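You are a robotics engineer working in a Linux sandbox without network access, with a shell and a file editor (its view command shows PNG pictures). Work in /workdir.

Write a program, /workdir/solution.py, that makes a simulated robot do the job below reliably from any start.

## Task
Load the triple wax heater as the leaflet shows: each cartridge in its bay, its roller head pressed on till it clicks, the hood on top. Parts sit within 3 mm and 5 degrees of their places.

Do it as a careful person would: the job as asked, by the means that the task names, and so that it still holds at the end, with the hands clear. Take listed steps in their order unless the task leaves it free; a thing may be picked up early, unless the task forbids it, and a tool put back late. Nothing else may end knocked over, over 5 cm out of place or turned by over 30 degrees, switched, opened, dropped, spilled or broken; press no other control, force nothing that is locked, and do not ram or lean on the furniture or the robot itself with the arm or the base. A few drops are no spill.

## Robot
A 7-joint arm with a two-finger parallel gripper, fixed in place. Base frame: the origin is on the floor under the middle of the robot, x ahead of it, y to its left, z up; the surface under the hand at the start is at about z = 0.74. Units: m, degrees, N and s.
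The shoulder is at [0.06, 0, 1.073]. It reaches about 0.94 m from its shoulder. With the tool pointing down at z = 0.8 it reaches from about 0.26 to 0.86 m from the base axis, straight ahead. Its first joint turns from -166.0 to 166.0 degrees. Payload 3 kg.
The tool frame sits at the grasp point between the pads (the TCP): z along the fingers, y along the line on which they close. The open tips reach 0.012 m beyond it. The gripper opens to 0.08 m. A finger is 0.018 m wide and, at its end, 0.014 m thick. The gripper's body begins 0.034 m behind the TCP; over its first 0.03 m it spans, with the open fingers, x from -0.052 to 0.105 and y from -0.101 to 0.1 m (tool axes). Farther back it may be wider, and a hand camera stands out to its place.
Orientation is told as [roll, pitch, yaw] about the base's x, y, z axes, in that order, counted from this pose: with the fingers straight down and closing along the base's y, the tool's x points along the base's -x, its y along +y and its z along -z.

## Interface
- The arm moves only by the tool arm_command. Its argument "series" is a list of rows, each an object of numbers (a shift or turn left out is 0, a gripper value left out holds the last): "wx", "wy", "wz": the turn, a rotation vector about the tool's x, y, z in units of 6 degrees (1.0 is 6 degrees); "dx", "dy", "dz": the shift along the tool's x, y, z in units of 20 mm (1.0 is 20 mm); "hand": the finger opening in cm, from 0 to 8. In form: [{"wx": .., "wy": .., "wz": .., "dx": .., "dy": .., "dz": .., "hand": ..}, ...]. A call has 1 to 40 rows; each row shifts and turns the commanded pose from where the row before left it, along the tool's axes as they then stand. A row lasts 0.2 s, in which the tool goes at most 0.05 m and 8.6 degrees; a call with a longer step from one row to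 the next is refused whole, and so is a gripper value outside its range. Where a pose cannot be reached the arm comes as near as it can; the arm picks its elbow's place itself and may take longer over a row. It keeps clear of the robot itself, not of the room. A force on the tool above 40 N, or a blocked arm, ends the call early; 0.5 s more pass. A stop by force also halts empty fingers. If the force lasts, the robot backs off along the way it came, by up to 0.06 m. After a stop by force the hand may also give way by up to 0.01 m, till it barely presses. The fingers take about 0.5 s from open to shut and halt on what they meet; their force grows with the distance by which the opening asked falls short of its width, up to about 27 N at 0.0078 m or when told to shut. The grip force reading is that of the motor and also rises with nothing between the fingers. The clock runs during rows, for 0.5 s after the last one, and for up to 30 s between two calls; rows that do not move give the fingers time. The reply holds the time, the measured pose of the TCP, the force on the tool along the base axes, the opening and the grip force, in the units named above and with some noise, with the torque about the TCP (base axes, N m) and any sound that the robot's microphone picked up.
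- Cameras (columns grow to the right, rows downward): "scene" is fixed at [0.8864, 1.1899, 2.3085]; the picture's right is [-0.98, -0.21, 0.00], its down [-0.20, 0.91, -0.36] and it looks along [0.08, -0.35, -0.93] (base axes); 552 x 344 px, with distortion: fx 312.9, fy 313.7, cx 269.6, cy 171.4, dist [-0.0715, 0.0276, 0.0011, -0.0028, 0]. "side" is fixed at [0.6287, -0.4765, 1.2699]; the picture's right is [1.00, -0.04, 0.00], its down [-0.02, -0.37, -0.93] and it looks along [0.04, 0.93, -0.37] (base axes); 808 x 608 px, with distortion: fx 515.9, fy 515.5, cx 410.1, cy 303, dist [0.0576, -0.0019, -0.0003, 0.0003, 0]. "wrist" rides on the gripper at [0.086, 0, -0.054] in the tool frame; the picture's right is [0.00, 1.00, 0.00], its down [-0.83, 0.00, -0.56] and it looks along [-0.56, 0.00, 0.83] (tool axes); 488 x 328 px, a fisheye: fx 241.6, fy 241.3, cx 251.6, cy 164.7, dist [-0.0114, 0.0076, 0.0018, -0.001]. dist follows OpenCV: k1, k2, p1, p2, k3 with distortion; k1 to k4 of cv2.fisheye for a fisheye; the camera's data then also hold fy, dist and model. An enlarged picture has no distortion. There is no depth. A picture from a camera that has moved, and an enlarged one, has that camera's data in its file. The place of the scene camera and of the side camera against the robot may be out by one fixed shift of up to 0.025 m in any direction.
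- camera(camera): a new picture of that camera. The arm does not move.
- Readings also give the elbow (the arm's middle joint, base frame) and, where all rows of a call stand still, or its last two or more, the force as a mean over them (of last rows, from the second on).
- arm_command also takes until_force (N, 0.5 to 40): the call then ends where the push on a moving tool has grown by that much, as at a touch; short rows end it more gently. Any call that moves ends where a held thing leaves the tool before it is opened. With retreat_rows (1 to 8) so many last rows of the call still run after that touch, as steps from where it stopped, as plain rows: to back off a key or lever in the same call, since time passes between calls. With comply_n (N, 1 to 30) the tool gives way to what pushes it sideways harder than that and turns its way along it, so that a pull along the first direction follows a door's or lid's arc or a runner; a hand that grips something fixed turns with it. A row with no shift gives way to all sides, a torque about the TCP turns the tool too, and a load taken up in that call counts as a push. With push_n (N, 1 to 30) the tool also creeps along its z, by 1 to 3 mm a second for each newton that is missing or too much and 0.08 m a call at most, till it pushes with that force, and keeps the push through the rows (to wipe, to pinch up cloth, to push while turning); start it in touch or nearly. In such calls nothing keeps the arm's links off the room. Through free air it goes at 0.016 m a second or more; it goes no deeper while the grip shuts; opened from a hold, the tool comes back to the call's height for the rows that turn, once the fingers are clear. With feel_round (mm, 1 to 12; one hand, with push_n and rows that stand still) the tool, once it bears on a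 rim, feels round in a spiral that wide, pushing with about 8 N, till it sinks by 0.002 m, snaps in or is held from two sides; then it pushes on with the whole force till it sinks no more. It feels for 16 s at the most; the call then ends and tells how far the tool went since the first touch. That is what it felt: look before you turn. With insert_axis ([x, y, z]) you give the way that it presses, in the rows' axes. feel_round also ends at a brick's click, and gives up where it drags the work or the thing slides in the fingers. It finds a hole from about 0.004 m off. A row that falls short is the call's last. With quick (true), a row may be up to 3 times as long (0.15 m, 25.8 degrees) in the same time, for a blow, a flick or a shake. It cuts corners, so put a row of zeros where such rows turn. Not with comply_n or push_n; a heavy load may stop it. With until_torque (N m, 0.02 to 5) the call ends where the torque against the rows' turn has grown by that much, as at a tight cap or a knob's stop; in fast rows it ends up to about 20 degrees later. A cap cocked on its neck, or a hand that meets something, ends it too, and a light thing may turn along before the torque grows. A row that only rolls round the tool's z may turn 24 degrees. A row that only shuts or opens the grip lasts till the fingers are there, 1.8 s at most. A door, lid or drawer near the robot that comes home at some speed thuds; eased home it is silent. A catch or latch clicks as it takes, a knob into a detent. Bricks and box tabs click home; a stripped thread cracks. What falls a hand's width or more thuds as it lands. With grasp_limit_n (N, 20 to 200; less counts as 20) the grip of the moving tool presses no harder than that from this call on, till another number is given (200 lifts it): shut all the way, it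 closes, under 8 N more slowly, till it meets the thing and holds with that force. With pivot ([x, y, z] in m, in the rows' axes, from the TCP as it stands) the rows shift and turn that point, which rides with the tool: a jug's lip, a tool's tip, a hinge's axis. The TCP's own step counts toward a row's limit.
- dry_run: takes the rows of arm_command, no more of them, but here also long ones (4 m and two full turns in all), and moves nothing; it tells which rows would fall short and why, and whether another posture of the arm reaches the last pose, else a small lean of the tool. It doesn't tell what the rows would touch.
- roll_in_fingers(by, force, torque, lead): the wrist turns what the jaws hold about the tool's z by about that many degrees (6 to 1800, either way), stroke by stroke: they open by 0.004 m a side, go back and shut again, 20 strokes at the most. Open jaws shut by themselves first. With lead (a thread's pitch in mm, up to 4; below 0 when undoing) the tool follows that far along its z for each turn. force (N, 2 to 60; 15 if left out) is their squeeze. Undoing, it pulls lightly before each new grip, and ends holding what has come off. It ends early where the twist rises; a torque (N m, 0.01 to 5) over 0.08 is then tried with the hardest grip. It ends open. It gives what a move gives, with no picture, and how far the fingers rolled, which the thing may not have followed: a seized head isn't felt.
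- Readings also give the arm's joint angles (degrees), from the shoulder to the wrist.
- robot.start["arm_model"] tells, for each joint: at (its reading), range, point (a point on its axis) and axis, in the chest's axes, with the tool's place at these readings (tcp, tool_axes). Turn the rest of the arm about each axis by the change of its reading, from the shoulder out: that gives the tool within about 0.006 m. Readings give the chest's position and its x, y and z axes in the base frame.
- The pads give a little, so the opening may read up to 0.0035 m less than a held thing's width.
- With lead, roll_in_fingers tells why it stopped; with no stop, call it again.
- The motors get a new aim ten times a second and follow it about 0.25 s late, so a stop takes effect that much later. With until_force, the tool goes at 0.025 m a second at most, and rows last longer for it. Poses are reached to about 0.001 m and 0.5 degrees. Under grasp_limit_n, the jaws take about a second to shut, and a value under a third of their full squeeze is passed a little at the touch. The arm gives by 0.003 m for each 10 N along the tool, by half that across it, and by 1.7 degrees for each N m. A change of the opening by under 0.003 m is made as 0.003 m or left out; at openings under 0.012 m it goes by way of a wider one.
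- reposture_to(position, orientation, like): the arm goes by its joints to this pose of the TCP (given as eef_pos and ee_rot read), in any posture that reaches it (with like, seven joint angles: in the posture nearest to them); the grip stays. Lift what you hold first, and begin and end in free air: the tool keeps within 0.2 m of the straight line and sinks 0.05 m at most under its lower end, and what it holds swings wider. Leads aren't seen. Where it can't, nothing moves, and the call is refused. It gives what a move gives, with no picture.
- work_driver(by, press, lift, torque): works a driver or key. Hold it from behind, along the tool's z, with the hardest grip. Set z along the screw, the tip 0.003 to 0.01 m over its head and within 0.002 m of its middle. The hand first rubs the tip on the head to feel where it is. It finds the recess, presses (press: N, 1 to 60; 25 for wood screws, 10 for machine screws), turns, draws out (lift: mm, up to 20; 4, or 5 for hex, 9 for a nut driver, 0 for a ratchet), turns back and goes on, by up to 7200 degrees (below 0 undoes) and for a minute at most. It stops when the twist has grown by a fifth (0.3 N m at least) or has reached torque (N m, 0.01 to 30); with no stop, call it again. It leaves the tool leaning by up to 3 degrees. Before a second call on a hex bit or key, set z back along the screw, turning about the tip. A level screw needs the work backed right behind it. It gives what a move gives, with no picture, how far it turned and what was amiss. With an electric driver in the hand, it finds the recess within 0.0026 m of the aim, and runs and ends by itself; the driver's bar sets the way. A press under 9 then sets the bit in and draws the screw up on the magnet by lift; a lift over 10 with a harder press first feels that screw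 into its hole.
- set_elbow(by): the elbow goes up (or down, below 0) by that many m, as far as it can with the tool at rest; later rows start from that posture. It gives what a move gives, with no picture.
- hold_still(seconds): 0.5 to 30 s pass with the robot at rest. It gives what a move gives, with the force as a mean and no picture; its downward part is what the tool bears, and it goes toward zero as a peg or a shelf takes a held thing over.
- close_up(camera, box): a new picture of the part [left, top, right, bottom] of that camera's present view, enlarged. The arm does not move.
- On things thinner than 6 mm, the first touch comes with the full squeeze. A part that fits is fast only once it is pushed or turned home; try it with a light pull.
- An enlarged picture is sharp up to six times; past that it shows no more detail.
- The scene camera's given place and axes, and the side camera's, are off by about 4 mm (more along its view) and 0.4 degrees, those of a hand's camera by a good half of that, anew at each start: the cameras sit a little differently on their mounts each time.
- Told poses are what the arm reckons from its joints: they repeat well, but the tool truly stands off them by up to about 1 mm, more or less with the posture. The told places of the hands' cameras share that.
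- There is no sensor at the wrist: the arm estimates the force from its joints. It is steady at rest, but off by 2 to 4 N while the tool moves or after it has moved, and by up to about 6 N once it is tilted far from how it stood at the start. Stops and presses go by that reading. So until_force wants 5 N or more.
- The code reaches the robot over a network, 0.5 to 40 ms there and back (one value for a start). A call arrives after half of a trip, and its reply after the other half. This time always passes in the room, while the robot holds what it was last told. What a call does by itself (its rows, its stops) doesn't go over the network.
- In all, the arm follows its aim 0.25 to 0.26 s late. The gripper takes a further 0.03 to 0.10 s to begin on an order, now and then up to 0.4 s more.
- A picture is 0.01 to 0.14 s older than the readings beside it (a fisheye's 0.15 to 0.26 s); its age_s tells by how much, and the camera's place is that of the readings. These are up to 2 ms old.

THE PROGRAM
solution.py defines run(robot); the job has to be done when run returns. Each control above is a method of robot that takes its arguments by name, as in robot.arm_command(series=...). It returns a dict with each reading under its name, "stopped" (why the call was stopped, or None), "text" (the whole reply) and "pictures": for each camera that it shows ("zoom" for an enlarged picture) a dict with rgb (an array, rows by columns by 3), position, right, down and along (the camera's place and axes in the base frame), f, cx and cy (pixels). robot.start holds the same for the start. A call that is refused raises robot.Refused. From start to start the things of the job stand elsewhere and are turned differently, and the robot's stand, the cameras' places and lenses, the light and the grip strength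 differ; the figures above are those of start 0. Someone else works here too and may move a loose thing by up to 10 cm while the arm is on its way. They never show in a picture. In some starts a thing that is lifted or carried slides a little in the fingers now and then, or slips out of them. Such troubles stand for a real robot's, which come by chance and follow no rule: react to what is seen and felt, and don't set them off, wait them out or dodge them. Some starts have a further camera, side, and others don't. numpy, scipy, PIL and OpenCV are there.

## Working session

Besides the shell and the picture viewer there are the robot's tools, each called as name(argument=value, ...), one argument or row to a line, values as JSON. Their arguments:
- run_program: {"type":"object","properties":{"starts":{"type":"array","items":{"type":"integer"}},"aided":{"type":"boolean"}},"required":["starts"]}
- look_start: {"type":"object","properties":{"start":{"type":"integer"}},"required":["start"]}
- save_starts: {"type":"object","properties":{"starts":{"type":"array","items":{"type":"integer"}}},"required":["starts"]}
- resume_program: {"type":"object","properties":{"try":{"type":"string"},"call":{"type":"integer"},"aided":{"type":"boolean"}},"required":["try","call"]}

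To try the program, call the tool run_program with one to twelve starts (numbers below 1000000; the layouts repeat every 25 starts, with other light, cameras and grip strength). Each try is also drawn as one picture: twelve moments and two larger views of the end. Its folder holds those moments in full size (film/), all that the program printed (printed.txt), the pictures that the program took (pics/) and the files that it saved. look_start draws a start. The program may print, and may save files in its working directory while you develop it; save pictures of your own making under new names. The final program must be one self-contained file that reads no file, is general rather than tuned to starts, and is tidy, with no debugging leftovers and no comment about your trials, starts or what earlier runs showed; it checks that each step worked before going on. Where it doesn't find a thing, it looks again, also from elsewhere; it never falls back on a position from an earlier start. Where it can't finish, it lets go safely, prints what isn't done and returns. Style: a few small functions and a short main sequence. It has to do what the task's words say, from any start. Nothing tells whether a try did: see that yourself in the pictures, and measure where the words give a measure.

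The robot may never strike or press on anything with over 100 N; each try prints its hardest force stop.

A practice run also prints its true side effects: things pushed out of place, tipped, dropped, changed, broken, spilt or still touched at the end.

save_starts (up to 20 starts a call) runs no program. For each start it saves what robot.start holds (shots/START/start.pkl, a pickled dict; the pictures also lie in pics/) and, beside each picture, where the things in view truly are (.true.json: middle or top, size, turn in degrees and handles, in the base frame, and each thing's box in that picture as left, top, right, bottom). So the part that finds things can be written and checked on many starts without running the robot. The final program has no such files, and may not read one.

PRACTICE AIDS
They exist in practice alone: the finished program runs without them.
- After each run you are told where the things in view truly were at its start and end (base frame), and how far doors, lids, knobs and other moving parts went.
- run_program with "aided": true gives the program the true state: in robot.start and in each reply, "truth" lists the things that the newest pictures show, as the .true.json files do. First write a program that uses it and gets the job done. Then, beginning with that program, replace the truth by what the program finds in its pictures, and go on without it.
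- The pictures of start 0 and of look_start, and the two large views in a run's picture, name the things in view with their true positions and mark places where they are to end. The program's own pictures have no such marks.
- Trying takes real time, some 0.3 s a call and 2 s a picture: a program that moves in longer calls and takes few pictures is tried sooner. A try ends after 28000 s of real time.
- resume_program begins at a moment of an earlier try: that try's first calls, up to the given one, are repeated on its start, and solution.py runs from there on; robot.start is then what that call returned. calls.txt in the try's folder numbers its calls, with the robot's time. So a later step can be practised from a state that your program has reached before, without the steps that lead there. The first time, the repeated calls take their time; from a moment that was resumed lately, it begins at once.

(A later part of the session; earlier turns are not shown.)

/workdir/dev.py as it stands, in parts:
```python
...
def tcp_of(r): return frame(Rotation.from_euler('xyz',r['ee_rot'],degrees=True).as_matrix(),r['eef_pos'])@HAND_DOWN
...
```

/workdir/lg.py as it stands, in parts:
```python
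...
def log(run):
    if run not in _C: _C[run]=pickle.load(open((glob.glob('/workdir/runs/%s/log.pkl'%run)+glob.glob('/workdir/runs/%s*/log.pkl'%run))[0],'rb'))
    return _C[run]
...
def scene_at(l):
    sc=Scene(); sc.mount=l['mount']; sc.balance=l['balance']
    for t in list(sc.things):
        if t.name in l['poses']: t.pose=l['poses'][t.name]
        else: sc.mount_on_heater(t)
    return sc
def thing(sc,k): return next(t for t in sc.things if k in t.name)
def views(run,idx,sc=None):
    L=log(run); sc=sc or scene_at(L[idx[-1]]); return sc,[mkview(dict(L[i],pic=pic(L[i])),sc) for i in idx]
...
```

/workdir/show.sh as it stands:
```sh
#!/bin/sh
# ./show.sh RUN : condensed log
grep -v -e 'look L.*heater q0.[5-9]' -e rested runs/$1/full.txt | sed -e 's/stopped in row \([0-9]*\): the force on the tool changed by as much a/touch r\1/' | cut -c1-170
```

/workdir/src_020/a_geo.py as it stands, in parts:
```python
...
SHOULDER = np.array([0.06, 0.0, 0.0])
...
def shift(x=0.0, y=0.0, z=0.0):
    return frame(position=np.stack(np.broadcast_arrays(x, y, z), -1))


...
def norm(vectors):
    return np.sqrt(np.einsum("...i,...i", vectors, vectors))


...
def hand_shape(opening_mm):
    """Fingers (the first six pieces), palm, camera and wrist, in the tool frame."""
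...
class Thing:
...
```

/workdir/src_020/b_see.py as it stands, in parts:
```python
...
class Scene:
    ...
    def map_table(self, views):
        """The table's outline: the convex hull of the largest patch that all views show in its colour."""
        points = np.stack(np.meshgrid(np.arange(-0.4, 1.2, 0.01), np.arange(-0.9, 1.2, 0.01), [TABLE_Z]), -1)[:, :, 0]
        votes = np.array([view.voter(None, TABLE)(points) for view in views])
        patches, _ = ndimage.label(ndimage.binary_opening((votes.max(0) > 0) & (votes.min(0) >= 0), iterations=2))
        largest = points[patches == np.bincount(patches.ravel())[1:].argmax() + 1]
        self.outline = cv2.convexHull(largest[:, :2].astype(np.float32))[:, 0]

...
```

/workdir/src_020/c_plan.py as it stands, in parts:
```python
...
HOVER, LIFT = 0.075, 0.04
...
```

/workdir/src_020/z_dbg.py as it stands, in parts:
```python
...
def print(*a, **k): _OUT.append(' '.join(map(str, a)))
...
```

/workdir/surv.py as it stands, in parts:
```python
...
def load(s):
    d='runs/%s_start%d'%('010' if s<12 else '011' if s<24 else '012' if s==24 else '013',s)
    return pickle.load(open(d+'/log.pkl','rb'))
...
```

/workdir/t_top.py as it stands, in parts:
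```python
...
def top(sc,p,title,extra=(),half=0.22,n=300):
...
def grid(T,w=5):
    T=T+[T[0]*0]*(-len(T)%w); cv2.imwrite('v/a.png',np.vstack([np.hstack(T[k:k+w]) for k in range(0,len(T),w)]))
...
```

```bash
cd /workdir && cat > t28.py <<'E'
import pickle,numpy as np
R=pickle.load(open('fits/held.pkl','rb')); R=[r for r in R if r[0][0]!='019_start69']
mer=lambda v:0.5*v[1][0]+v[1][1]
for kind in ('cartridge','head','hood'):
    S=[r for r in R if kind in r[0][2] and r[1]['turned'][0][:3].dot(r[1]['turned'][0][:3])<100]
    print(kind,len(S))
    def rep(label,pick):
        E=np.array([pick(r[1])[0] for r in S]); d=np.linalg.norm(E[:,:2],axis=1); t=abs(E[:,4])
        print('  %-12s xy med %.2f 90%% %.2f 98%% %.2f max %.1f | tilt med %.2f 90%% %.2f 98%% %.2f max %.1f'%(label,*np.percentile(d,[50,90,98,100]),*np.percentile(t,[50,90,98,100])))
    for k in ('prior','turned','near','unt0','unt'): rep(k,lambda F:F[k])
    for m in (0.02,0.04,0.06,0.09): rep('unt+%.2f'%m,lambda F:F['turned'] if mer(F['turned'])>mer(F['unt'])+m else F['unt'])
    for r in S:
        F=r[1]
        if max(abs(F['turned'][0][4]),abs(F['unt'][0][4]))>2.6: print('     ',r[0][:3],'t',r[2],*['%s %s m%.2f r%.1f;'%(k,F[k][0],mer(F[k]),F[k][2]) for k in ('turned','unt')])
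E
python3 t28.py
```

```text
cartridge 179
  prior        xy med 0.73 90% 1.58 98% 3.16 max 6.4 | tilt med 0.60 90% 1.60 98% 4.25 max 18.7
  turned       xy med 0.72 90% 1.36 98% 2.58 max 4.6 | tilt med 0.70 90% 1.60 98% 3.70 max 13.5
  near         xy med 0.67 90% 1.30 98% 2.72 max 6.6 | tilt med 0.70 90% 1.52 98% 3.62 max 14.2
  unt0         xy med 0.72 90% 1.35 98% 2.08 max 5.6 | tilt med 0.60 90% 1.60 98% 4.25 max 18.7
  unt          xy med 0.71 90% 1.41 98% 2.62 max 9.8 | tilt med 0.60 90% 1.60 98% 4.18 max 18.6
  unt+0.02     xy med 0.72 90% 1.37 98% 2.70 max 9.8 | tilt med 0.60 90% 1.60 98% 3.70 max 4.8
  unt+0.04     xy med 0.72 90% 1.41 98% 2.59 max 9.8 | tilt med 0.60 90% 1.60 98% 3.64 max 4.8
  unt+0.06     xy med 0.72 90% 1.41 98% 2.59 max 9.8 | tilt med 0.50 90% 1.12 98% 3.64 max 4.8
  unt+0.09     xy med 0.71 90% 1.37 98% 2.39 max 9.8 | tilt med 0.50 90% 1.12 98% 3.64 max 4.8
      ('019_start70', 48, 'rose cartridge') t 1 turned [-3.5 -3.   1.4 -0.3 13.5] m1.16 r14.4; unt [-0.4 -0.3 -0.7 -0.4 -0.7] m1.29 r0.9;
      ('019_start70', 50, 'rose cartridge') t 19 turned [-1.1  0.8 -0.1  0.9 -0.5] m1.31 r18.4; unt [ -1.6   0.1   0.6  -0.1 -18.6] m1.11 r0.1;
      ('019_start70', 54, 'rose cartridge') t 1 turned [ 1.9  1.7 -1.3 -0.3  3.3] m1.31 r4.4; unt [ 0.   0.4 -1.  -0.  -0.8] m1.24 r0.0;
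      ('019_start70', 58, 'rose cartridge') t 5 turned [ 1.4  1.9  0.4  1.1 -4.2] m1.32 r0.8; unt [ 1.2  1.8 -1.1  1.2 -4.8] m1.30 r0.0;
      ('020_start70', 131, 'rose cartridge') t 1 turned [ 2.   1.7 -0.6 -0.1  3. ] m1.30 r4.1; unt [ 0.4  0.2 -0.1 -0.1 -0.8] m1.28 r0.0;
      ('020_start76', 124, 'aloe cartridge') t 7 turned [ 0.5  0.7 -0.8 -0.5 -2.2] m1.31 r4.6; unt [-1.   2.4 -0.8 -0.6 -6.3] m1.22 r0.8;
      ('020_start81', 46, 'rose cartridge') t 1 turned [ 1.7 -2.2  0.1 -0.5  4.6] m1.30 r5.4; unt [-0.2 -0.8 -0.5 -0.4 -0.8] m1.26 r0.0;
      ('020_start81', 48, 'rose cartridge') t 4 turned [ 1.5 -1.3 -1.6  0.9 -2.5] m1.26 r1.5; unt [ 2.2 -2.2 -0.   0.1 -3.6] m1.25 r0.1;
      ('020_start81', 80, 'rose cartridge') t 4 turned [ 1.3 -2.   0.2 -0.1 -3.3] m1.25 r0.9; unt [ 1.6 -2.1  0.3  0.1 -3.7] m1.25 r0.4;
      ('020_start81', 82, 'rose cartridge') t 11 turned [ 1.9 -1.1  0.9  0.6 -4.3] m1.25 r8.2; unt [ 1.2 -0.3  2.1  0.4 -9.6] m1.09 r0.2;
      ('020_start81', 84, 'rose cartridge') t 4 turned [ 2.1 -1.8 -1.3  0.3 -3. ] m1.27 r1.1; unt [ 2.2 -1.9 -1.3  0.1 -3.7] m1.27 r0.5;
head 219
  prior        xy med 0.86 90% 1.89 98% 2.89 max 15.3 | tilt med 0.30 90% 1.86 98% 4.74 max 154.0
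  turned       xy med 0.85 90% 1.71 98% 2.60 max 5.5 | tilt med 0.40 90% 1.12 98% 3.33 max 149.0
  near         xy med 0.85 90% 1.80 98% 2.76 max 13.7 | tilt med 0.40 90% 1.30 98% 7.10 max 149.9
  unt0         xy med 0.85 90% 1.84 98% 3.20 max 13.6 | tilt med 0.30 90% 1.86 98% 4.74 max 154.0
  unt          xy med 0.82 90% 1.79 98% 2.67 max 7.0 | tilt med 0.30 90% 1.84 98% 4.64 max 154.6
  unt+0.02     xy med 0.85 90% 1.71 98% 2.43 max 3.8 | tilt med 0.30 90% 1.00 98% 2.76 max 149.0
  unt+0.04     xy med 0.82 90% 1.71 98% 2.43 max 3.8 | tilt med 0.30 90% 1.12 98% 2.86 max 149.0
  unt+0.06     xy med 0.82 90% 1.72 98% 2.43 max 3.8 | tilt med 0.30 90% 1.12 98% 2.86 max 149.0
  unt+0.09     xy med 0.82 90% 1.75 98% 2.53 max 3.8 | tilt med 0.30 90% 1.72 98% 3.86 max 149.0
      ('018_start58', 87, 'wide head') t 28 turned [ 0.1 -0.8 -1.   0.2 -1.2] m1.01 r6.0; unt [ 1.7 -0.6 -0.3  0.1 -7. ] m0.88 r0.2;
      ('018_start59', 57, 'wide head') t 3 turned [ 1.   0.1  0.1 -0.8  0.2] m1.07 r3.5; unt [ 1.6 -0.6  2.2 -0.3 -2.7] m0.99 r0.2;
      ('018_start59', 81, 'medium head') t 4 turned [ 0.2 -0.8  0.4  0.2 -0.3] m1.22 r3.8; unt [-0.3 -0.2  0.3  0.2 -3.9] m1.15 r0.2;
      ('018_start62', 109, 'narrow head') t 110 turned [ 0.9  1.   1.4 -0.7 -7.1] m1.36 r3.0; unt [ -0.6  -7.    4.1  -0.2 -10. ] m1.20 r0.0;
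      ('018_start62', 111, 'narrow head') t 110 turned [ 0.5  1.3  0.7 -0.1 -6.4] m1.36 r4.2; unt [ 0.2  0.5 -0.4 -0.2 -2.1] m1.34 r0.0;
      ('019_start72', 96, 'wide head') t 160 turned [   2.8   -2.6    2.8    2.1 -149. ] m0.71 r5.6; unt [   1.7   -3.7    3.5    2.7 -154.6] m0.60 r0.6;
      ('019_start73', 131, 'narrow head') t 3 turned [ 0.6 -1.2 -1.2  0.  -0.5] m1.24 r2.8; unt [-0.  -0.9 -1.4  0.1 -2.8] m1.23 r0.1;
      ('019_start73', 139, 'medium head') t 4 turned [-1.   0.8 -0.7 -0.5 -0.3] m1.18 r3.6; unt [-2.8  1.9  0.7 -0.6 -3.8] m1.12 r0.1;
      ('019_start74', 91, 'narrow head') t 7 turned [-0.7  0.2  1.  -0.2 -3.8] m1.24 r0.3; unt [-0.8  0.2  1.  -0.1 -4. ] m1.24 r0.0;
      ('019_start74', 106, 'narrow head') t 95 turned [-0.7 -0.3 -0.6  0.   0.7] m1.36 r4.4; unt [-0.8 -0.2 -0.6  0.1  5. ] m1.29 r0.1;
      ('020_start74', 71, 'wide head') t 2 turned [ 5.5  0.7  6.9 -0.5 11.8] m0.93 r14.0; unt [-0.8  0.3 -0.  -0.4 -1.7] m1.00 r0.5;
      ('020_start74', 99, 'narrow head') t 3 turned [-0.5  0.9 -0.2 -0.2 -0.5] m1.24 r2.6; unt [-0.9  0.9 -0.3 -0.1 -2.8] m1.23 r0.1;
      ('020_start76', 141, 'narrow head') t 27 turned [ 1.3  0.2 -1.   0.1 -1.6] m1.35 r7.6; unt [ 4.4 -0.4 -0.9  0.5 -9.1] m1.15 r0.2;
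      ('020_start78', 98, 'medium head') t 3 turned [ 0.1 -0.3  0.6 -0.2 -0.7] m1.25 r2.2; unt [ 0.3 -0.5  1.3 -0.2 -2.9] m1.23 r0.1;
      ('020_start81', 124, 'narrow head') t 4 turned [-0.9 -0.2 -0.3 -0.4 -0.3] m1.22 r3.5; unt [-0.8 -0.2 -0.9 -0.4 -3.7] m1.19 r0.1;
      ('020_start81', 184, 'medium head') t 97 turned [ 0.2 -0.8 -0.8  0.1  1.1] m1.36 r1.7; unt [ 0.1 -0.6 -0.7  0.1  2.7] m1.35 r0.1;
hood 49
  prior        xy med 0.81 90% 1.61 98% 2.87 max 4.3 | tilt med 0.40 90% 1.00 98% 1.90 max 1.9
  turned       xy med 0.85 90% 2.19 98% 2.72 max 4.0 | tilt med 0.40 90% 1.10 98% 2.62 max 3.2
  near         xy med 0.81 90% 2.19 98% 3.52 max 4.0 | tilt med 0.40 90% 1.02 98% 2.02 max 2.4
  unt0         xy med 0.81 90% 2.23 98% 2.89 max 3.6 | tilt med 0.40 90% 1.00 98% 1.80 max 1.8
  unt          xy med 0.86 90% 2.57 98% 3.65 max 4.2 | tilt med 0.30 90% 0.90 98% 1.51 max 1.8
  unt+0.02     xy med 0.82 90% 2.21 98% 3.03 max 4.2 | tilt med 0.30 90% 0.90 98% 0.99 max 3.2
  unt+0.04     xy med 0.81 90% 2.05 98% 3.03 max 4.2 | tilt med 0.30 90% 0.80 98% 0.92 max 1.5
  unt+0.06     xy med 0.81 90% 2.05 98% 3.03 max 4.2 | tilt med 0.30 90% 0.82 98% 1.51 max 1.8
  unt+0.09     xy med 0.82 90% 2.05 98% 3.03 max 4.2 | tilt med 0.30 90% 0.90 98% 1.51 max 1.8
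      ('019_start67', 147, 'hood') t 0 turned [ 2.4  1.  -0.1 -1.9  3.2] m1.13 r3.7; unt [ 2.6 -0.1  1.   0.   0.2] m1.10 r0.1;
```

```bash
cd /workdir && for d in runs/01[5689]_* runs/020_*; do [ -f $d/full.txt ] && grep -v '^         ' $d/full.txt | awk -v d=$(basename $d) '/TAKE/{t=$0; sub(/.*TAKE #[0-9]* /,"",t); t=substr(t,1,16)} /push -> /{v=$NF; if (v>2.0||v<-3) {print d, t, $0; f=3; next}} f>0&&/let go|PRESS|SEATED|NOT HOME|push|Looking/{print "        ",substr($0,1,110); f--}'; done | head -150
```

```text
018_start50 hood t5 c1.7 w20 [ 605]    push -> 7.3
         [ 623]    push -> -0.6
         [ 623]    let go #363 off [ 0.5  0.8 -0.6] [-0.   0.4 -0.2] [-0.3, 1.0, -0.1]
         [ 626] SEATED hood
018_start58 hood t1 c1.6 w20 [ 480]    push -> 7.1
         [ 485]    push -> -0.2
         [ 485]    let go #301 off [-1.  -0.7 -0.2] [-0.1  0.2  0.4] [0.6, 1.1, 1.1]
         [ 487] NOT HOME hood
018_start58 hood t1 c1.2 w20 [ 523]    push -> 7.1
         [ 527]    push -> -0.1
         [ 527]    let go #325 off [-1.7  1.2 -0.1] [0.4 0.6 0.3] [0.3, 0.4, 1.1]
         [ 530] SEATED hood
019_start68 medium head t0 c [ 409]    push -> 8.7
         [ 418]    push -> -0.1
         [ 418]    let go #250 off [ 0.2 -0.1 -0.1] [ 0.5  0.6 -0.3] [-2.0, -10.3, 24.8]
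         [ 422] SEATED medium head
019_start68 hood t1 c1.3 w20 [ 517]    push -> 7.8
         [ 524]    push -> 0.3
         [ 524]    let go #307 off [-1.7 -0.4  0.3] [-0.2  0.2 -0. ] [-1.2, -0.7, 2.9]
         [ 527] SEATED hood
019_start69 aloe cartridge t [ 211]    push -> 66.9
019_start69 aloe cartridge t [ 229]    push -> 25.0
         [ 229]    let go #130 off [ 2.5 -0.4 25. ] [ 0.6 -0.2  0.4] [1.5, -2.9, -3.8]
         [ 243]    PRESS -> 1.1
         [ 243] SEATED aloe cartridge
019_start69 narrow head t0 c [ 510]    push -> -3.6
         [ 510]    let go #288 off [-3.1  0.1 -3.6] [ 0.2 -0.1  0.1] [1.0, 1.1, 21.4]
         [ 514] SEATED narrow head
         [ 542]    let go #309 off [-0.3 -0.5 -0.3] [-0.1  0.  -0. ] [0.5, -1.0, 1.1]
019_start69 medium head t0 c [ 581]    push -> -3.4
         [ 581]    let go #331 off [-1.4 -0.1 -3.4] [ 0.6  0.3 -0. ] [-0.4, -3.0, 23.7]
         [ 584] SEATED medium head
019_start69 hood t0 c1.2 w20 [ 628]    push -> 6.0
         [ 636]    push -> -0.8
         [ 636]    let go #357 off [-1.1  0.5 -0.8] [-0.1  0.2 -1. ] [1.4, 0.1, -0.5]
         [ 638] SEATED hood
019_start70 rose cartridge t [ 237]    push -> 63.7
019_start70 rose cartridge t [ 257]    push -> 56.9
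         [ 257]    let go #156 off [13.6  1.6 56.9] [ 0.5 -0.5  0.8] [-0.6, 0.2, 2.5]
         [ 268]    PRESS -> 62.0
         [ 273]    PRESS -> 62.0
019_start72 narrow head t0 c [ 825]    push -> 4.7
         [ 825]    let go #481 off [ 0.5 -0.3  4.7] [ 0.   0.4 -0. ] [-0.5, 0.0, 0.7]
         [ 836]    PRESS -> 0.6
         [ 836] SEATED narrow head
019_start72 hood t0 c1.3 w20 [ 870]    push -> 7.7
         [ 874]    push -> 0.4
         [ 874]    let go #511 off [ 0.2 -0.3  0.4] [-0.1  0.3 -1. ] [0.2, 0.2, -1.0]
         [ 877] SEATED hood
020_start74 hood t0 c1.2 w20 [ 577]    push -> 7.1
         [ 581]    push -> -0.0
         [ 581]    let go #333 off [-1.  -1.2 -0. ] [-0.2  0.4 -0.6] [-0.7, 0.4, -0.4]
         [ 584] SEATED hood
020_start76 wide head t0 c1. [1209]    push -> 9.5
         [1220]    push -> 0.1
         [1220]    let go #720 off [1.7 0.5 0.1] [0.2 1.  0.7] [-4.1, -4.7, 28.3]
         [1224] SEATED wide head
020_start81 rose cartridge t [ 188]    push -> 62.5
020_start81 rose cartridge t [ 207]    push -> 56.5
         [ 207]    let go #108 off [-13.1   0.7  56.6] [ 1.9 -1.6 -0.7] [-1.2, -1.1, 2.9]
         [ 222]    PRESS -> 14.7
         [ 233]    PRESS -> 14.2
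020_start81 rose cartridge t [ 387]    push -> 67.0
020_start81 rose cartridge t [ 406]    push -> 62.2
020_start81 rose cartridge t [ 418]    push -> 65.0
020_start81 rose cartridge t [ 438]    push -> 58.4
         [ 438]    let go #234 off [-15.1  -2.2  58.5] [ 2.5 -0.2  0.9] [-1.6, -4.0, 2.3]
         [ 454]    PRESS -> 15.0
         [ 464]    PRESS -> 14.3
020_start81 rose cartridge t [ 522]    push -> 72.1
020_start81 rose cartridge t [ 542]    push -> 54.4
         [ 542]    let go #287 off [-22.9  -6.2  54.6] [-1.   1.  -2.5] [0.6, -1.5, 4.2]
         [ 559]    PRESS -> -12.0
         [ 570]    PRESS -> -12.9
020_start81 narrow head t0 c [ 728]    push -> -13.5
         [ 728]    let go #376 off [  0.3   0.1 -13.4] [ 0.1  0.3 -0.2] [-0.3, -1.9, 1.5]
         [ 740]    PRESS -> -14.4
         [ 747]    PRESS -> -14.7
```

```bash
cd /workdir && ./show.sh 020_start70 | grep -v '^         ' | sed -n 1,75p | cut -c1-140; ./show.sh 020_start76 | grep -v '^         ' | grep -v 'look L' | cut -c1-140
```

```text
[ 117] survey #70 mount [ 2.3 -1.  -2.1 -0.  -0.1 -0.1]
[ 146]    look L36 #75 honey cartridge q0.88 0.94 d0.9mm 0.6deg err(-0.5 1.0 1.0 y-0.1 t-0.5)
[ 146] TAKE #75 honey cartridge t90 c14.4 w56/65 l27>63 t0 [0.16 0.62] q [ 73.  34.   2. 112.  52.  19.  93.]
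[ 155]    holds 56 44.4
[ 168]    look L38 #85 honey cartridge q0.80 0.96 d0.8mm 0.3deg err(-0.9 0.3 -0.2 y0.4 t-0.5)
[ 171]    let go #87 off [-0.2  0.2 -0.1] [-0.1  0.2 -0.3] [1.6, 0.5, -0.8]
[ 176] elbow [37.7, 58.6, 39.7, 80.1, 20.1, 84.7, -125.9] -> [63.8, 50.5, 2.2, 78.0, 46.7, 95.5, -139.1] None
[ 185]    look L40 #95 honey cartridge q0.80 0.93 d1.2mm 0.6deg err(0.1 -0.4 -0.0 y0.4 t0.0)
[ 185] TAKE #95 honey cartridge t0 c0.9 w25/45 l3>3 SEAT q [105.  29. -26. 107.  15.  50. -29.]
[ 195]    holds 25 44.7
[ 198]    look L42 #104 honey cartridge q0.74 0.92 d1.1mm 1.1deg err(-0.1 0.1 -0.3 y0.5 t1.1)
[ 201]    look L44 #107 honey cartridge q0.73 0.92 d0.5mm 0.2deg err(-0.1 0.3 -0.6 y0.5 t-0.7)
[ 202]   #109 [] stopped in row 34: the force on the tool changed by as much  [-3.0, -1.9, 1.8]
[ 210]    push -> -1.2
[ 210]    let go #109 off [-2.1  0.1 -1.2] [ 0.1 -0.2  0.1] [-3.0, -1.9, 1.8]
[ 212]    seat L46 honey cartridge True q0.73 0.89 dz 0.7 click False
[ 212] SEATED honey cartridge
[ 215] elbow [99.8, 18.2, -38.1, 123.3, 16.5, 45.4, 3.6] -> [82.8, 15.3, -20.7, 123.6, 8.5, 44.3, 9.1] None
[ 220]    look L48 #119 rose cartridge q0.84 0.88 d0.6mm 0.1deg err(-0.6 -0.0 0.6 y-0.4 t-0.2)
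[ 220] TAKE #119 rose cartridge t90 c25.7 w56/76 l15>15 t90 [0.12 0.62] q [ 74.  66. -13.  54.   9.  47.  15.]
[ 230]    holds 55 44.7
[ 230]   #126 [] stopped in row 8: the held thing left the tool; the commande [0.8, 0.8, -0.8]
Looking again: the rose cartridge slipped out of the fingers.
[ 252] elbow [60.9, 24.1, -43.8, 86.1, 13.6, 76.3, -98.0] -> [52.6, 21.5, -32.8, 86.3, 8.5, 75.6, -95.0] None
[ 267] survey #150 mount [ 2.3 -1.  -2.1 -0.  -0.1 -0.1]
[ 275]    look L57 #155 aloe cartridge q0.77 0.91 d2.1mm 0.4deg err(-0.5 -0.3 -0.0 y0.2 t0.0)
[ 275] TAKE #155 aloe cartridge t0 c1.1 w25/45 l3>3 SEAT q [86. 56.  2. 57. -5. 64. 48.]
[ 285]    holds 25 45.2
[ 289]    look L59 #164 aloe cartridge q0.80 0.93 d1.5mm 1.0deg err(0.1 0.2 -0.6 y0.3 t0.0)
[ 292]    look L61 #167 aloe cartridge q0.79 0.93 d0.7mm 0.1deg err(0.3 0.0 -0.5 y-0.3 t-0.9)
[ 300]    push -> -0.6
[ 300]    let go #169 off [-2.   0.1 -0.6] [-0.3  0.1 -0. ] [-3.5, -0.7, 21.4]
[ 304]    seat L63 aloe cartridge True q0.73 0.89 dz -0.3 click False
[ 304] SEATED aloe cartridge
[ 318]    look L65 #179 rose cartridge q0.90 0.96 d0.6mm 0.5deg err(-0.1 0.6 -0.3 y-0.3 t-0.2)
[ 318] TAKE #179 rose cartridge t92 c2.6 w0/0 l20>20 t92 [0.32 0.76] q [  61.   68.   27.   56.  -36.   43. -118.]
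Looking again: the rose cartridge has been slid aside.
[ 363] survey #206 mount [ 2.3 -1.  -2.1 -0.  -0.1 -0.1]
[ 377]    look L74 #211 rose cartridge q0.89 0.95 d0.7mm 0.2deg err(0.6 0.1 0.0 y-0.1 t0.5)
[ 377] TAKE #211 rose cartridge t92 c1.8 w0/0 l16>16 t91 [0.34 0.75] q [ 64.  61.  14.  55. -31.  64. -74.]
[ 381]   #214 [] touch r2 [0.1, 1.3, 0.2]
Looking again: the rose cartridge has been slid aside.
[ 419] survey #240 mount [ 2.3 -1.  -2.1 -0.  -0.1 -0.1]
[ 430]    look L83 #245 rose cartridge q0.87 0.95 d1.0mm 0.2deg err(-0.4 0.7 -0.2 y-0.5 t0.0)
[ 430] TAKE #245 rose cartridge t91 c2.1 w0/0 l18>18 t91 [0.3  0.76] q [ 70.  52.  -2.  73. -17.  45. -27.]
[ 435]   #248 [] touch r2 [-0.9, 0.5, -0.5]
Looking again: the rose cartridge has been slid aside.
[ 474] survey #274 mount [ 2.3 -1.  -2.1 -0.  -0.1 -0.1]
[ 486]    look L92 #279 rose cartridge q0.84 0.90 d0.7mm 0.4deg err(0.1 0.6 -0.3 y0.3 t-0.6)
[ 486] TAKE #279 rose cartridge t91 c2.7 w0/0 l18>17 t91 [0.33 0.74] q [78. 59. -8. 65. 16. 40. 83.]
Looking again: the rose cartridge has been slid aside.
[ 525] survey #306 mount [ 2.3 -1.  -2.1 -0.  -0.1 -0.1]
[ 537]    look L101 #311 rose cartridge q0.82 0.90 d0.6mm 0.1deg err(0.2 -0.0 -0.7 y-0.3 t-0.4)
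[ 537] TAKE #311 rose cartridge t92 c3.3 w0/0 l7>7 t92 [0.31 0.78] q [ 78.  57. -17.  64.  11.  56.  77.]
[ 542]   #314 [] touch r2 [-0.5, -2.5, -0.2]
Looking again: the rose cartridge has been slid aside.
[ 567] elbow [56.8, 22.3, -37.9, 86.4, 10.1, 75.3, -96.1] -> [41.0, 19.5, -18.1, 86.1, 2.2, 75.1, -91.6] None
[ 590] survey #344 mount [ 2.3 -1.  -2.1 -0.  -0.1 -0.1]
[ 596]    look L111 #349 rose cartridge q0.85 0.95 d0.9mm 0.2deg err(-0.0 -0.7 0.6 y-0.3 t-0.1)
[ 596] TAKE #349 rose cartridge t90 c26.6 w56/76 l0>0 t90 [0.12 0.66] q [ 59.  67.  14.  47. -14.  67. -68.]
[ 604]   #354 [] stopped in row 3: the held thing left the tool; the commande [-0.2, -0.6, -0.2]
Looking again: the rose cartridge slipped out of the fingers.
[ 640] survey #377 mount [ 2.3 -1.  -2.1 -0.  -0.1 -0.1]
[ 648]    look L120 #382 rose cartridge q0.85 0.95 d0.7mm 0.2deg err(0.2 -0.7 0.6 y-0.0 t-0.1)
[ 648] TAKE #382 rose cartridge t90 c26.4 w56/76 l0>0 t90 [0.12 0.66] q [ 58.  67.  16.  48. -16.  66. -68.]
[ 658]    holds 56 45.3
[ 662]    look L121 #390 rose cartridge q0.73 0.94 d0.5mm 0.2deg err(0.8 -0.5 -0.4 y-0.3 t-0.4)
[ 665]    let go #392 off [ 0.  -0.4 -0.6] [-0.1  0.2  0. ] [-0.5, 1.6, -0.7]
[ 670]    look L123 #398 rose cartridge q0.85 0.96 d0.8mm 0.2deg err(0.1 -0.5 0.6 y0.1 t-0.1)
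[ 670] TAKE #398 rose cartridge t90 c9.8 w56/76 l18>72 t0 [0.16 0.62] q [ 44.  38.  32. 112.  -3.  31. -77.]
[ 680]    holds 56 44.8
[ 687]    look L125 #407 rose cartridge q0.62 0.87 d0.4mm 0.7deg err(0.2 -0.3 1.4 y0.8 t-0.1)
[ 690]   #409 [] touch r2 [-1.6, -0.7, 0.2]
[ 691]    let go #409 off [ 0.2 -0.5 17.5] [-0.3  0.1 -0.2] [-1.6, -0.7, 0.2]
[ 703]    look L127 #416 rose cartridge q0.78 0.90 d0.1mm 0.4deg err(-0.1 0.0 -0.0 y0.6 t0.0)
[  92] survey #60 mount [-1.6 -1.7 -2.8 -0.2  0.2  0.3]
[ 118] TAKE #65 honey cartridge t0 c0.8 w25/45 l0>0 SEAT q [78. 33. -5. 96.  3. 51. 60.]
[ 128]    holds 25 36.0
[ 128]   #72 [] stopped in row 4: the held thing left the tool; the commande [1.0, 1.2, 0.8]
Looking again: the honey cartridge slipped out of the fingers.
[ 162] survey #95 mount [-1.6 -1.7 -2.8 -0.2  0.2  0.3]
[ 177] TAKE #104 honey cartridge t90 c9.6 w25/45 l57>33 t0 [0.2  0.62] q [100.  43.  -3. 101. -75.  71. -38.]
[ 186]    holds 25 35.7
[ 196]    let go #115 off [ 0.2 -0.4 -0.3] [-0.1 -0.1  0. ] [0.9, 1.6, -0.3]
[ 204] TAKE #121 honey cartridge t0 c0.8 w25/45 l0>0 SEAT q [ 60.  28.  19. 107. -12.  47. -95.]
[ 213]    holds 25 35.7
[ 229]    push -> -0.2
[ 229]    let go #135 off [ 0.5 -0.7 -0.2] [-0.4  0.1  0.1] [-2.9, -1.8, 21.5]
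[ 233]    seat L55 honey cartridge True q0.76 0.89 dz -0.5 click False
[ 233] SEATED honey cartridge
[ 240] TAKE #145 rose cartridge t90 c27.0 w56/76 l15>15 t90 [0.16 0.58] q [  56.   65.   18.   57.  -24.   48. -136.]
[ 249]    holds 56 35.4
[ 257]   #156 [] touch r4 [-0.9, 0.9, -0.6]
[ 259]    let go #156 off [ 0.7 -0.  -0.3] [ 0.  -0.1  0.1] [-0.9, 0.9, -0.6]
[ 271] TAKE #162 rose cartridge t90 c10.0 w56/76 l48>42 t0 [0.2  0.58] q [ 57.  18.  14. 138. 120.  29.  24.]
[ 280]    holds 56 36.0
[ 297]    let go #174 off [-0.2 -0.5 -0.7] [-0.   0.1  0.3] [0.3, 0.8, -0.4]
[ 309] TAKE #181 rose cartridge t0 c1.1 w25/45 l3>3 SEAT q [ 75.  20.   1. 118.   3.  40. -46.]
[ 318]    holds 25 36.0
[ 318]   #188 [] stopped in row 4: the held thing left the tool; the commande [1.3, 1.2, 1.6]
Looking again: the rose cartridge slipped out of the fingers.
[ 354] survey #211 mount [-1.6 -1.7 -2.8 -0.2  0.2  0.3]
[ 363] TAKE #216 rose cartridge t0 c1.0 w25/45 l3>3 SEAT q [ 67.  21.   9. 118.  -2.  40. -43.]
[ 372]    holds 25 35.9
[ 388]    push -> -0.1
[ 388]    let go #230 off [-0.2 -1.1 -0.1] [-0.2  0.3  0.1] [-5.6, -7.2, 25.4]
[ 392]    seat L80 rose cartridge True q0.79 0.87 dz 0.0 click False
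[ 392] SEATED rose cartridge
[ 401] TAKE #240 aloe cartridge t89 c9.7 w56/76 l35>54 t0 [0.12 0.66] q [ 86.  38.   1. 104. -60.  25. -84.]
[ 411]    holds 56 35.7
[ 422]    let go #251 off [-0.5  1.3 -0.8] [ 0.3 -0.   0.1] [3.9, 0.9, 1.7]
[ 428] elbow [39.9, 45.3, 39.7, 97.1, 31.5, 57.8, -117.7] -> [55.4, 39.5, 20.4, 95.8, 46.2, 64.4, -125.3] None
[ 436] TAKE #259 aloe cartridge t0 c1.0 w25/45 l3>3 SEAT q [ 94.  30. -10. 104.   6.  44.   1.]
[ 445]    holds 25 36.3
[ 445]   #266 ['heard: thud'] stopped in row 13: the held thing left the tool; the command [2.0, 1.5, -0.4]
Looking again: the aloe cartridge slipped out of the fingers.
[ 469] elbow [53.0, 22.8, -39.3, 86.2, 11.1, 75.7, -96.7] -> [39.3, 19.7, -21.9, 86.5, 3.9, 75.0, -92.4] None
[ 485] survey #293 mount [-1.6 -1.7 -2.8 -0.2  0.2  0.3]
[ 498] TAKE #298 aloe cartridge t90 c-5.4 w0/0 l18>19 t90 [0.35 0.36] q [ 64.  12.  -2. 133. -32.  34.  41.]
[ 502]   #301 [] touch r1 [1.0, 1.0, 2.0]
Looking again: the aloe cartridge has been slid aside.
[ 544] survey #330 mount [-1.6 -1.7 -2.8 -0.2  0.2  0.3]
[ 556] TAKE #335 aloe cartridge t90 c-5.0 w0/0 l21>21 t90 [0.36 0.34] q [ 71.  15.  -9. 135. -36.  34.   5.]
[ 560]   #338 [] touch r2 [0.4, 0.5, 2.4]
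Looking again: the aloe cartridge has been slid aside.
[ 602] survey #367 mount [-1.6 -1.7 -2.8 -0.2  0.2  0.3]
[ 610] TAKE #372 aloe cartridge t89 c9.8 w56/76 l35>54 t0 [0.16 0.62] q [ 74.  15.  -5. 140. -56.  44. -36.]
[ 620]    holds 56 35.8
[ 631]    let go #383 off [-0.3 -0.1 -0.2] [-0.1  0.1  0.1] [4.2, 1.5, -0.4]
[ 644] TAKE #390 aloe cartridge t0 c1.0 w25/45 l3>3 SEAT q [ 88.  24.  -7. 112.   4.  41.  -2.]
[ 653]    holds 24 35.9
[ 673]    push -> -0.8
[ 673]    let go #407 off [-1.9  1.2 -0.8] [ 0.5  0.1 -0.2] [-3.3, -1.9, 25.8]
[ 677]    seat L128 aloe cartridge True q0.74 0.84 dz 0.7 click False
[ 677] SEATED aloe cartridge
[ 682] TAKE #417 narrow head t121 c25.6 w54/63 l31>7 t100 [0.16 0.62] q [  32.   28.   -2.  119.   61.   45. -142.]
[ 693]    holds 54 36.0
[ 693]   #425 [] stopped in row 30: the held thing left the tool; the command [1.0, 2.3, 1.4]
Looking again: the narrow head slipped out of the fingers.
[ 723] elbow [55.8, 23.8, -42.9, 86.0, 12.9, 75.9, -98.0] -> [45.4, 21.0, -29.4, 86.0, 6.8, 75.3, -94.4] None
[ 738] survey #449 mount [-1.6 -1.7 -2.8 -0.2  0.2  0.3]
[ 748] TAKE #454 narrow head t109 c15.6 w54/63 l55>36 t18 [0.16 0.62] q [ 86.  45.   0.  94. -63.  64. -46.]
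[ 759]    holds 53 35.3
[ 766] elbow [38.1, 49.1, 38.6, 105.0, 10.8, 41.8, -111.1] -> [64.1, 40.9, 10.1, 103.0, 40.0, 49.5, -128.4] None
[ 768]   #466 [] stopped in row 3: the held thing left the tool; the commande [3.3, 0.4, 1.7]
Looking again: the narrow head slipped out of the fingers.
[ 792] elbow [57.1, 24.5, -44.8, 85.8, 13.6, 76.3, -98.4] -> [50.8, 22.3, -36.3, 86.0, 9.5, 75.7, -96.0] None
[ 807] survey #490 mount [-1.6 -1.7 -2.8 -0.2  0.2  0.3]
[ 814] TAKE #495 narrow head t0 c1.3 w24/44 l0>0 SEAT q [ 76.  34.   7. 108.  -6.  38. -13.]
[ 825]    holds 23 35.8
[ 839]   #509 ['heard: snap'] None [-1.8, -6.2, 27.7]
[ 842]    push -> -0.1
[ 842]    let go #509 off [-0.1 -0.7 -0.1] [ 0.1 -0.  -0. ] [-1.8, -6.2, 27.7]
[ 845]    seat L156 narrow head True q0.82 0.82 dz 0.5 click True
[ 845] SEATED narrow head
[ 856] TAKE #519 medium head t115 c24.5 w54/74 l12>17 t100 [0.52 0.26] q [ 40.  28.  -9. 118.  26.  35.   0.]
[ 866]    holds 54 36.0
[ 873]   #531 [] touch r4 [2.0, 0.3, 1.1]
[ 876]    let go #531 off [0.4 1.  0.9] [-0.1  0.  -0.2] [2.0, 0.3, 1.1]
[ 883] TAKE #537 medium head t110 c15.2 w54/74 l35>57 t18 [0.52 0.22] q [   3.   20.   21.  135.   64.   27. -127.]
[ 892]    holds 53 36.3
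[ 904]    let go #548 off [-0.5  0.9  0.9] [-0.3  0.  -0.4] [3.9, 0.3, 6.2]
[ 916] TAKE #556 medium head t0 c1.7 w24/44 l3>3 SEAT q [ 23.  19.   2. 133.  -4.  31. -12.]
[ 927]    holds 23 35.9
[ 941]   #570 ['heard: snap'] stopped in row 11: the force on the tool changed by as much  [1.7, -1.1, 3.0]
[ 944]    push -> -0.0
[ 944]    let go #570 off [-0.   0.9 -0. ] [ 0.1 -0.1  0.2] [1.7, -1.1, 3.0]
[ 946]    seat L172 medium head True q0.76 0.79 dz 0.7 click True
[ 946] SEATED medium head
[ 954] TAKE #579 hood t0 c8.2 w20/40 l0>0 t0 [0.52 0.22] q [ 20.  46.  16.  74. -12.  63. -99.]
Looking again: the hood does not come up as planned.
[ 981] elbow [72.1, 28.1, 41.1, 79.7, -14.6, 78.4, 98.3] -> [84.1, 24.4, 24.4, 80.1, -6.2, 77.2, 93.7] None
[1010] survey #611 mount [-1.6 -1.7 -2.8 -0.2  0.2  0.3]
[1019] TAKE #616 hood t0 c8.1 w20/40 l0>0 t0 [0.52 0.22] q [ 34.  32.  -2.  96.   2.  52. -75.]
[1030]    holds 20 36.5
[1040]    let go #627 off [-0.7 -0.3  0. ] [-0.2  0.1  0.1] [0.2, 0.5, 3.4]
[1045] TAKE #633 hood t2 c8.1 w20/40 l2>0 t0 [0.52 0.22] q [ 35.   8.  -9. 135.   2.  37. -66.]
[1056]    holds 20 35.2
[1064]    let go #644 off [-0.3 -0.3  0.5] [-0.2  0.1  0.4] [0.9, -0.5, 1.1]
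[1079] TAKE #651 wide head t100 c-4.0 w0/0 l16>16 t100 [0.69 0.13] q [  15.   34.    7.  106.    8.   41. -159.]
Looking again: the wide head has been slid aside.
[1142] survey #681 mount [-1.6 -1.7 -2.8 -0.2  0.2  0.3]
[1148] TAKE #686 wide head t110 c19.3 w54/74 l47>39 t24 [0.16 0.62] q [ 40.  51. -18.  82. -25.  77. -45.]
[1158]    holds 53 36.2
[1172]    let go #697 off [ 0.7 -0.7  0. ] [0.  0.1 0.1] [3.5, 0.5, 4.1]
[1182] TAKE #704 wide head t0 c1.4 w24/44 l0>0 SEAT q [ 89.  33.  -8. 110.   8.  38.  -4.]
[1193]    holds 23 36.4
[1207]   #718 [] stopped in row 10: the force on the tool changed by as much  [0.4, -0.3, 2.4]
[1209]    push -> 9.5
[1209]   #719 [] stopped in row 5: it sank and bears again, or is held from t [0.7, -0.6, 2.4]
[1218]   #720 ['heard: snap'] None [-4.1, -4.7, 28.3]
[1220]    push -> 0.1
[1220]    let go #720 off [1.7 0.5 0.1] [0.2 1.  0.7] [-4.1, -4.7, 28.3]
[1224]    seat L212 wide head True q0.70 0.72 dz -1.2 click True
[1224] SEATED wide head
[1235] TAKE #730 hood t0 c1.3 w20/40 l0>0 SEAT q [  34.    8.   -8.  136.    3.   36. -112.]
[1245]    holds 19 36.0
[1245]   #737 ['heard: thud'] stopped in row 9: the held thing left the tool; the commande [1.7, 0.2, 1.4]
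Looking again: the hood slipped out of the fingers.
[1293] survey #763 mount [-1.6 -1.7 -2.8 -0.2  0.2  0.3]
[1303] TAKE #768 hood t2 c1.4 w20/40 l2>0 SEAT q [ 50.   8. -24. 136.   6.  36. -80.]
[1314]    holds 20 35.8
[1330]   #782 [] touch r8 [1.9, 0.0, 2.4]
[1332]    push -> 0.4
[1332]    let go #782 off [-0.3  0.   0.4] [-0.1  0.   0.1] [1.9, 0.0, 2.4]
[1334]    seat L230 hood True q0.50 0.82 dz 0.2 click False
[1334] SEATED hood
The heater is loaded.
```

```bash
cd /workdir && cat > t29.py <<'E'
import re,glob,numpy as np,collections,sys
D=collections.defaultdict(list)
for f in sorted(g for p in sys.argv[1].split(',') for g in glob.glob('runs/%s*/full.txt'%p)):
    if '019_start69' in f: continue
    held=False
    for line in open(f):
        if 'holds' in line: held=True
        if 'let go' in line or 'Looking' in line: held=False
        m=re.search(r'look L(\d+) #\d+ (.*?) q(-?[\d.]+) (-?[\d.]+) d([\d.]+)mm ([\d.]+)deg err\((\S+) (\S+) (\S+) y(\S+) t(\S+)\)',line)
        if not m: continue
        v=[float(x) for x in m.groups()[2:]]; bad=np.linalg.norm(v[4:7])>4.5 or abs(v[8])>6
        D[(m[2].split()[-1],held)].append((bad,v[0],v[1],f.split('/')[1],m[1],m[2],v[2:]))
for k in sorted(D):
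    G=np.array([r[1:3] for r in D[k] if not r[0]]); print(k,len(G),'colour pct',np.percentile(G[:,0],[0,2,10,50]).round(2),'edges',np.percentile(G[:,1],[0,2,10,50]).round(2))
    for r in D[k]:
        if r[0]: print('     BAD',*r[1:])
E
python3 t29.py 018,019,020
```

```text
('cartridge', False) 144 colour pct [0.49 0.71 0.76 0.8 ] edges [0.79 0.84 0.87 0.92]
     BAD 0.51 0.8 019_start70 62 rose cartridge [49.8, 7.8, -24.8, -24.2, 39.9, 0.1, -2.2]
     BAD 0.72 0.76 019_start70 64 rose cartridge [16.6, 11.9, -19.2, -17.8, 25.8, 1.1, -1.9]
     BAD 0.74 0.75 019_start70 66 rose cartridge [5.0, 2.5, -15.3, -14.9, 24.9, 2.3, 0.0]
     BAD 0.69 0.77 019_start70 84 rose cartridge [16.1, 8.6, -2.2, 2.4, 14.9, 0.7, -4.2]
     BAD 0.79 0.84 019_start70 86 rose cartridge [13.3, 17.9, -10.0, -6.6, 8.6, 2.5, 11.0]
     BAD 0.79 0.87 019_start70 88 rose cartridge [7.7, 3.5, -8.9, -7.0, 16.1, 1.8, 7.8]
     BAD 0.83 0.8 019_start70 162 rose cartridge [2.7, 6.0, 1.0, 1.9, -1.0, 0.6, -6.2]
     BAD 0.79 0.73 020_start81 52 rose cartridge [33.0, 11.2, -23.7, 17.2, 3.9, -0.5, -59.8]
     BAD 0.72 0.75 020_start81 54 rose cartridge [12.6, 12.7, -29.0, 26.0, 11.3, -0.4, -64.9]
     BAD 0.85 0.76 020_start81 64 rose cartridge [2.9, 7.2, 2.8, 1.1, 0.4, 35.0, 8.2]
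     BAD 0.77 0.75 020_start81 88 rose cartridge [33.5, 8.3, -29.6, 17.2, 1.4, -0.5, -52.7]
     BAD 0.63 0.7 020_start81 90 rose cartridge [12.2, 23.3, -26.6, 13.2, -9.8, 2.1, -40.4]
     BAD 0.83 0.7 020_start81 92 rose cartridge [36.7, 10.1, 2.1, -6.6, 2.2, 3.8, -31.0]
     BAD 0.82 0.75 020_start81 94 rose cartridge [3.4, 4.8, 4.6, -8.2, 4.1, 4.9, -26.4]
('cartridge', True) 179 colour pct [0.56 0.63 0.72 0.78] edges [0.82 0.86 0.88 0.92]
     BAD 0.76 0.79 019_start70 48 rose cartridge [20.9, 19.0, -3.6, -2.9, 2.1, -0.0, 18.1]
     BAD 0.71 0.79 020_start76 122 aloe cartridge [17.0, 7.4, 4.8, -2.8, 1.9, 0.0, 7.8]
     BAD 0.7 0.75 020_start81 96 rose cartridge [11.1, 5.2, 13.9, -13.2, -4.8, 68.7, -87.8]
     BAD 0.75 0.72 020_start81 98 rose cartridge [4.5, 9.4, 10.4, -10.0, -8.6, 36.3, -88.6]
     BAD 0.73 0.74 020_start81 100 rose cartridge [1.8, 1.8, 12.8, -11.6, -5.0, -79.4, -87.1]
     BAD 0.73 0.75 020_start81 102 rose cartridge [1.2, 0.9, 13.6, -11.3, -3.5, -86.5, -89.1]
('head', False) 209 colour pct [0.52 0.61 0.7  0.83] edges [0.74 0.77 0.79 0.87]
     BAD 0.85 0.63 019_start72 57 wide head [2.5, 1.3, -0.6, 0.4, 0.5, 0.1, -11.3]
     BAD -0.03 0.34 019_start72 70 wide head [36.1, 24.8, -13.1, 13.6, 21.0, -12.4, -82.1]
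     BAD -0.31 0.35 019_start72 76 wide head [15.3, 52.5, -32.6, 14.8, 28.0, -13.7, 23.3]
     BAD 0.59 0.49 019_start72 82 wide head [38.1, 48.7, -2.6, -1.0, 15.7, -1.8, 35.6]
     BAD 0.82 0.5 019_start72 88 wide head [21.1, 9.0, 1.0, -6.0, 8.4, -3.1, 27.4]
     BAD 0.76 0.63 019_start72 94 wide head [10.1, 19.1, 1.6, -2.4, 11.7, 0.7, -12.6]
     BAD 0.55 0.56 019_start72 98 wide head [10.5, 25.8, -3.2, -9.3, 13.2, -1.3, -84.2]
     BAD -0.18 0.31 019_start74 93 narrow head [19.4, 3.2, -18.1, 17.6, 15.3, -3.2, -109.8]
     BAD 0.39 0.65 020_start77 67 wide head [12.6, 2.3, -6.3, 0.8, 9.4, -3.3, 0.1]
     BAD 0.11 0.6 020_start81 130 narrow head [30.1, 18.7, -15.4, 13.2, 107.2, 2.4, 18.7]
('head', True) 216 colour pct [-0.1   0.15  0.46  0.71] edges [0.75 0.75 0.78 0.89]
     BAD 0.16 0.8 018_start50 64 wide head [2.2, 7.6, 1.4, -0.5, 1.5, 0.1, -8.4]
     BAD 0.88 0.92 018_start62 111 narrow head [1.4, 4.2, 0.5, 1.3, 0.7, -0.1, -6.4]
     BAD 0.04 0.73 019_start72 96 wide head [12.7, 5.3, 1.5, -3.1, 2.7, 1.4, -149.3]
('heater', False) 149 colour pct [0.07 0.49 0.58 0.73] edges [0.66 0.69 0.77 0.89]
('heater', True) 312 colour pct [0.   0.34 0.61 0.72] edges [0.7  0.72 0.8  0.89]
('hood', False) 38 colour pct [0.43 0.45 0.53 0.7 ] edges [0.78 0.79 0.84 0.88]
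('hood', True) 49 colour pct [0.47 0.49 0.51 0.71] edges [0.75 0.78 0.8  0.83]
```

```bash
cd /workdir && cat > t30.py <<'E'
from t_top import *
import lg
T=[]
for run,name,idx in eval(sys.argv[1]):
    L=lg.log(run); sc0,V=lg.views(run,[0,1,2,3]); sc0.map_table(V)
    for i in idx:
        sc=lg.scene_at(L[i]); sc.outline=sc0.outline; p=lg.thing(sc,name)
        if p.pose is None: p.pose=L[i-1]['poses'][p.name]
        h=Thing('hand',hand_shape(0),shift(z=-HOVER)@tcp_of(L[i-1]['r']))
        T.append(top(sc,p,'%s L%d r%.2f'%(run,i,norm((p.centre-SHOULDER)[:2])),extra=[h]))
grid(T)
E
python3 t30.py "[('020_start70','rose',[47,64,73,82,91,100,110]),('020_start76','aloe',[92,101,110]),('020_start76','wide',[191,201])]"; grep -n 'look L' runs/020_start76/full.txt | grep -E 'aloe|wide' | cut -c1-100
```

```text
87:[ 401]    look L82 #240 aloe cartridge q0.87 0.87 d1.6mm 2.0deg err(1.5 1.4 1.2 y-0.4 t-0.6)
90:[ 418]    look L84 #249 aloe cartridge q0.77 0.95 d0.8mm 0.4deg err(0.6 0.1 -1.2 y0.0 t-0.7)
93:[ 436]    look L86 #259 aloe cartridge q0.79 0.91 d1.8mm 0.2deg err(0.8 -0.2 -0.0 y-0.2 t0.0)
109:[ 498]    look L96 #298 aloe cartridge q0.73 0.93 d1.6mm 0.7deg err(0.2 -0.9 0.3 y1.9 t-0.3)
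123:[ 556]    look L106 #335 aloe cartridge q0.66 0.96 d2.0mm 0.6deg err(0.9 -0.1 1.0 y-0.4 t-0.3)
137:[ 610]    look L116 #372 aloe cartridge q0.49 0.88 d2.1mm 0.8deg err(1.2 0.1 1.3 y-0.0 t-0.8)
140:[ 628]    look L118 #381 aloe cartridge q0.78 0.94 d1.1mm 0.3deg err(0.6 0.1 -0.8 y0.1 t-0.6)
142:[ 644]    look L120 #390 aloe cartridge q0.80 0.89 d0.3mm 0.4deg err(0.3 0.2 -0.0 y-0.4 t0.0)
145:[ 659]    look L122 #399 aloe cartridge q0.71 0.79 d17.0mm 7.4deg err(4.8 -2.8 1.9 y0.0 t7.8)
147:[ 662]    look L124 #402 aloe cartridge q0.79 0.91 d4.5mm 5.7deg err(1.2 0.2 -0.6 y-0.6 t-1.1)
149:[ 664]    look L126 #405 aloe cartridge q0.78 0.91 d0.3mm 0.2deg err(0.8 -0.0 -0.4 y-0.6 t-0.7)
246:[1079]    look L192 #651 wide head q0.84 0.88 d0.6mm 6.4deg err(0.8 -0.7 -0.2 y-0.9 t-1.5)
256:[1148]    look L202 #686 wide head q0.77 0.87 d1.4mm 0.2deg err(0.6 -0.9 0.2 y-0.4 t0.5)
259:[1168]    look L204 #695 wide head q0.34 0.88 d1.5mm 0.9deg err(1.6 -0.6 -0.8 y0.1 t-1.6)
261:[1182]    look L206 #704 wide head q0.69 0.79 d5.4mm 0.1deg err(0.1 0.2 0.5 y-0.1 t0.0)
264:[1196]    look L208 #713 wide head q0.63 0.77 d1.1mm 0.3deg err(2.2 -0.8 -0.1 y-0.5 t-0.5)
266:[1203]    look L210 #716 wide head q0.62 0.76 d0.4mm 0.2deg err(2.5 -1.0 0.0 y0.1 t0.4)
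```

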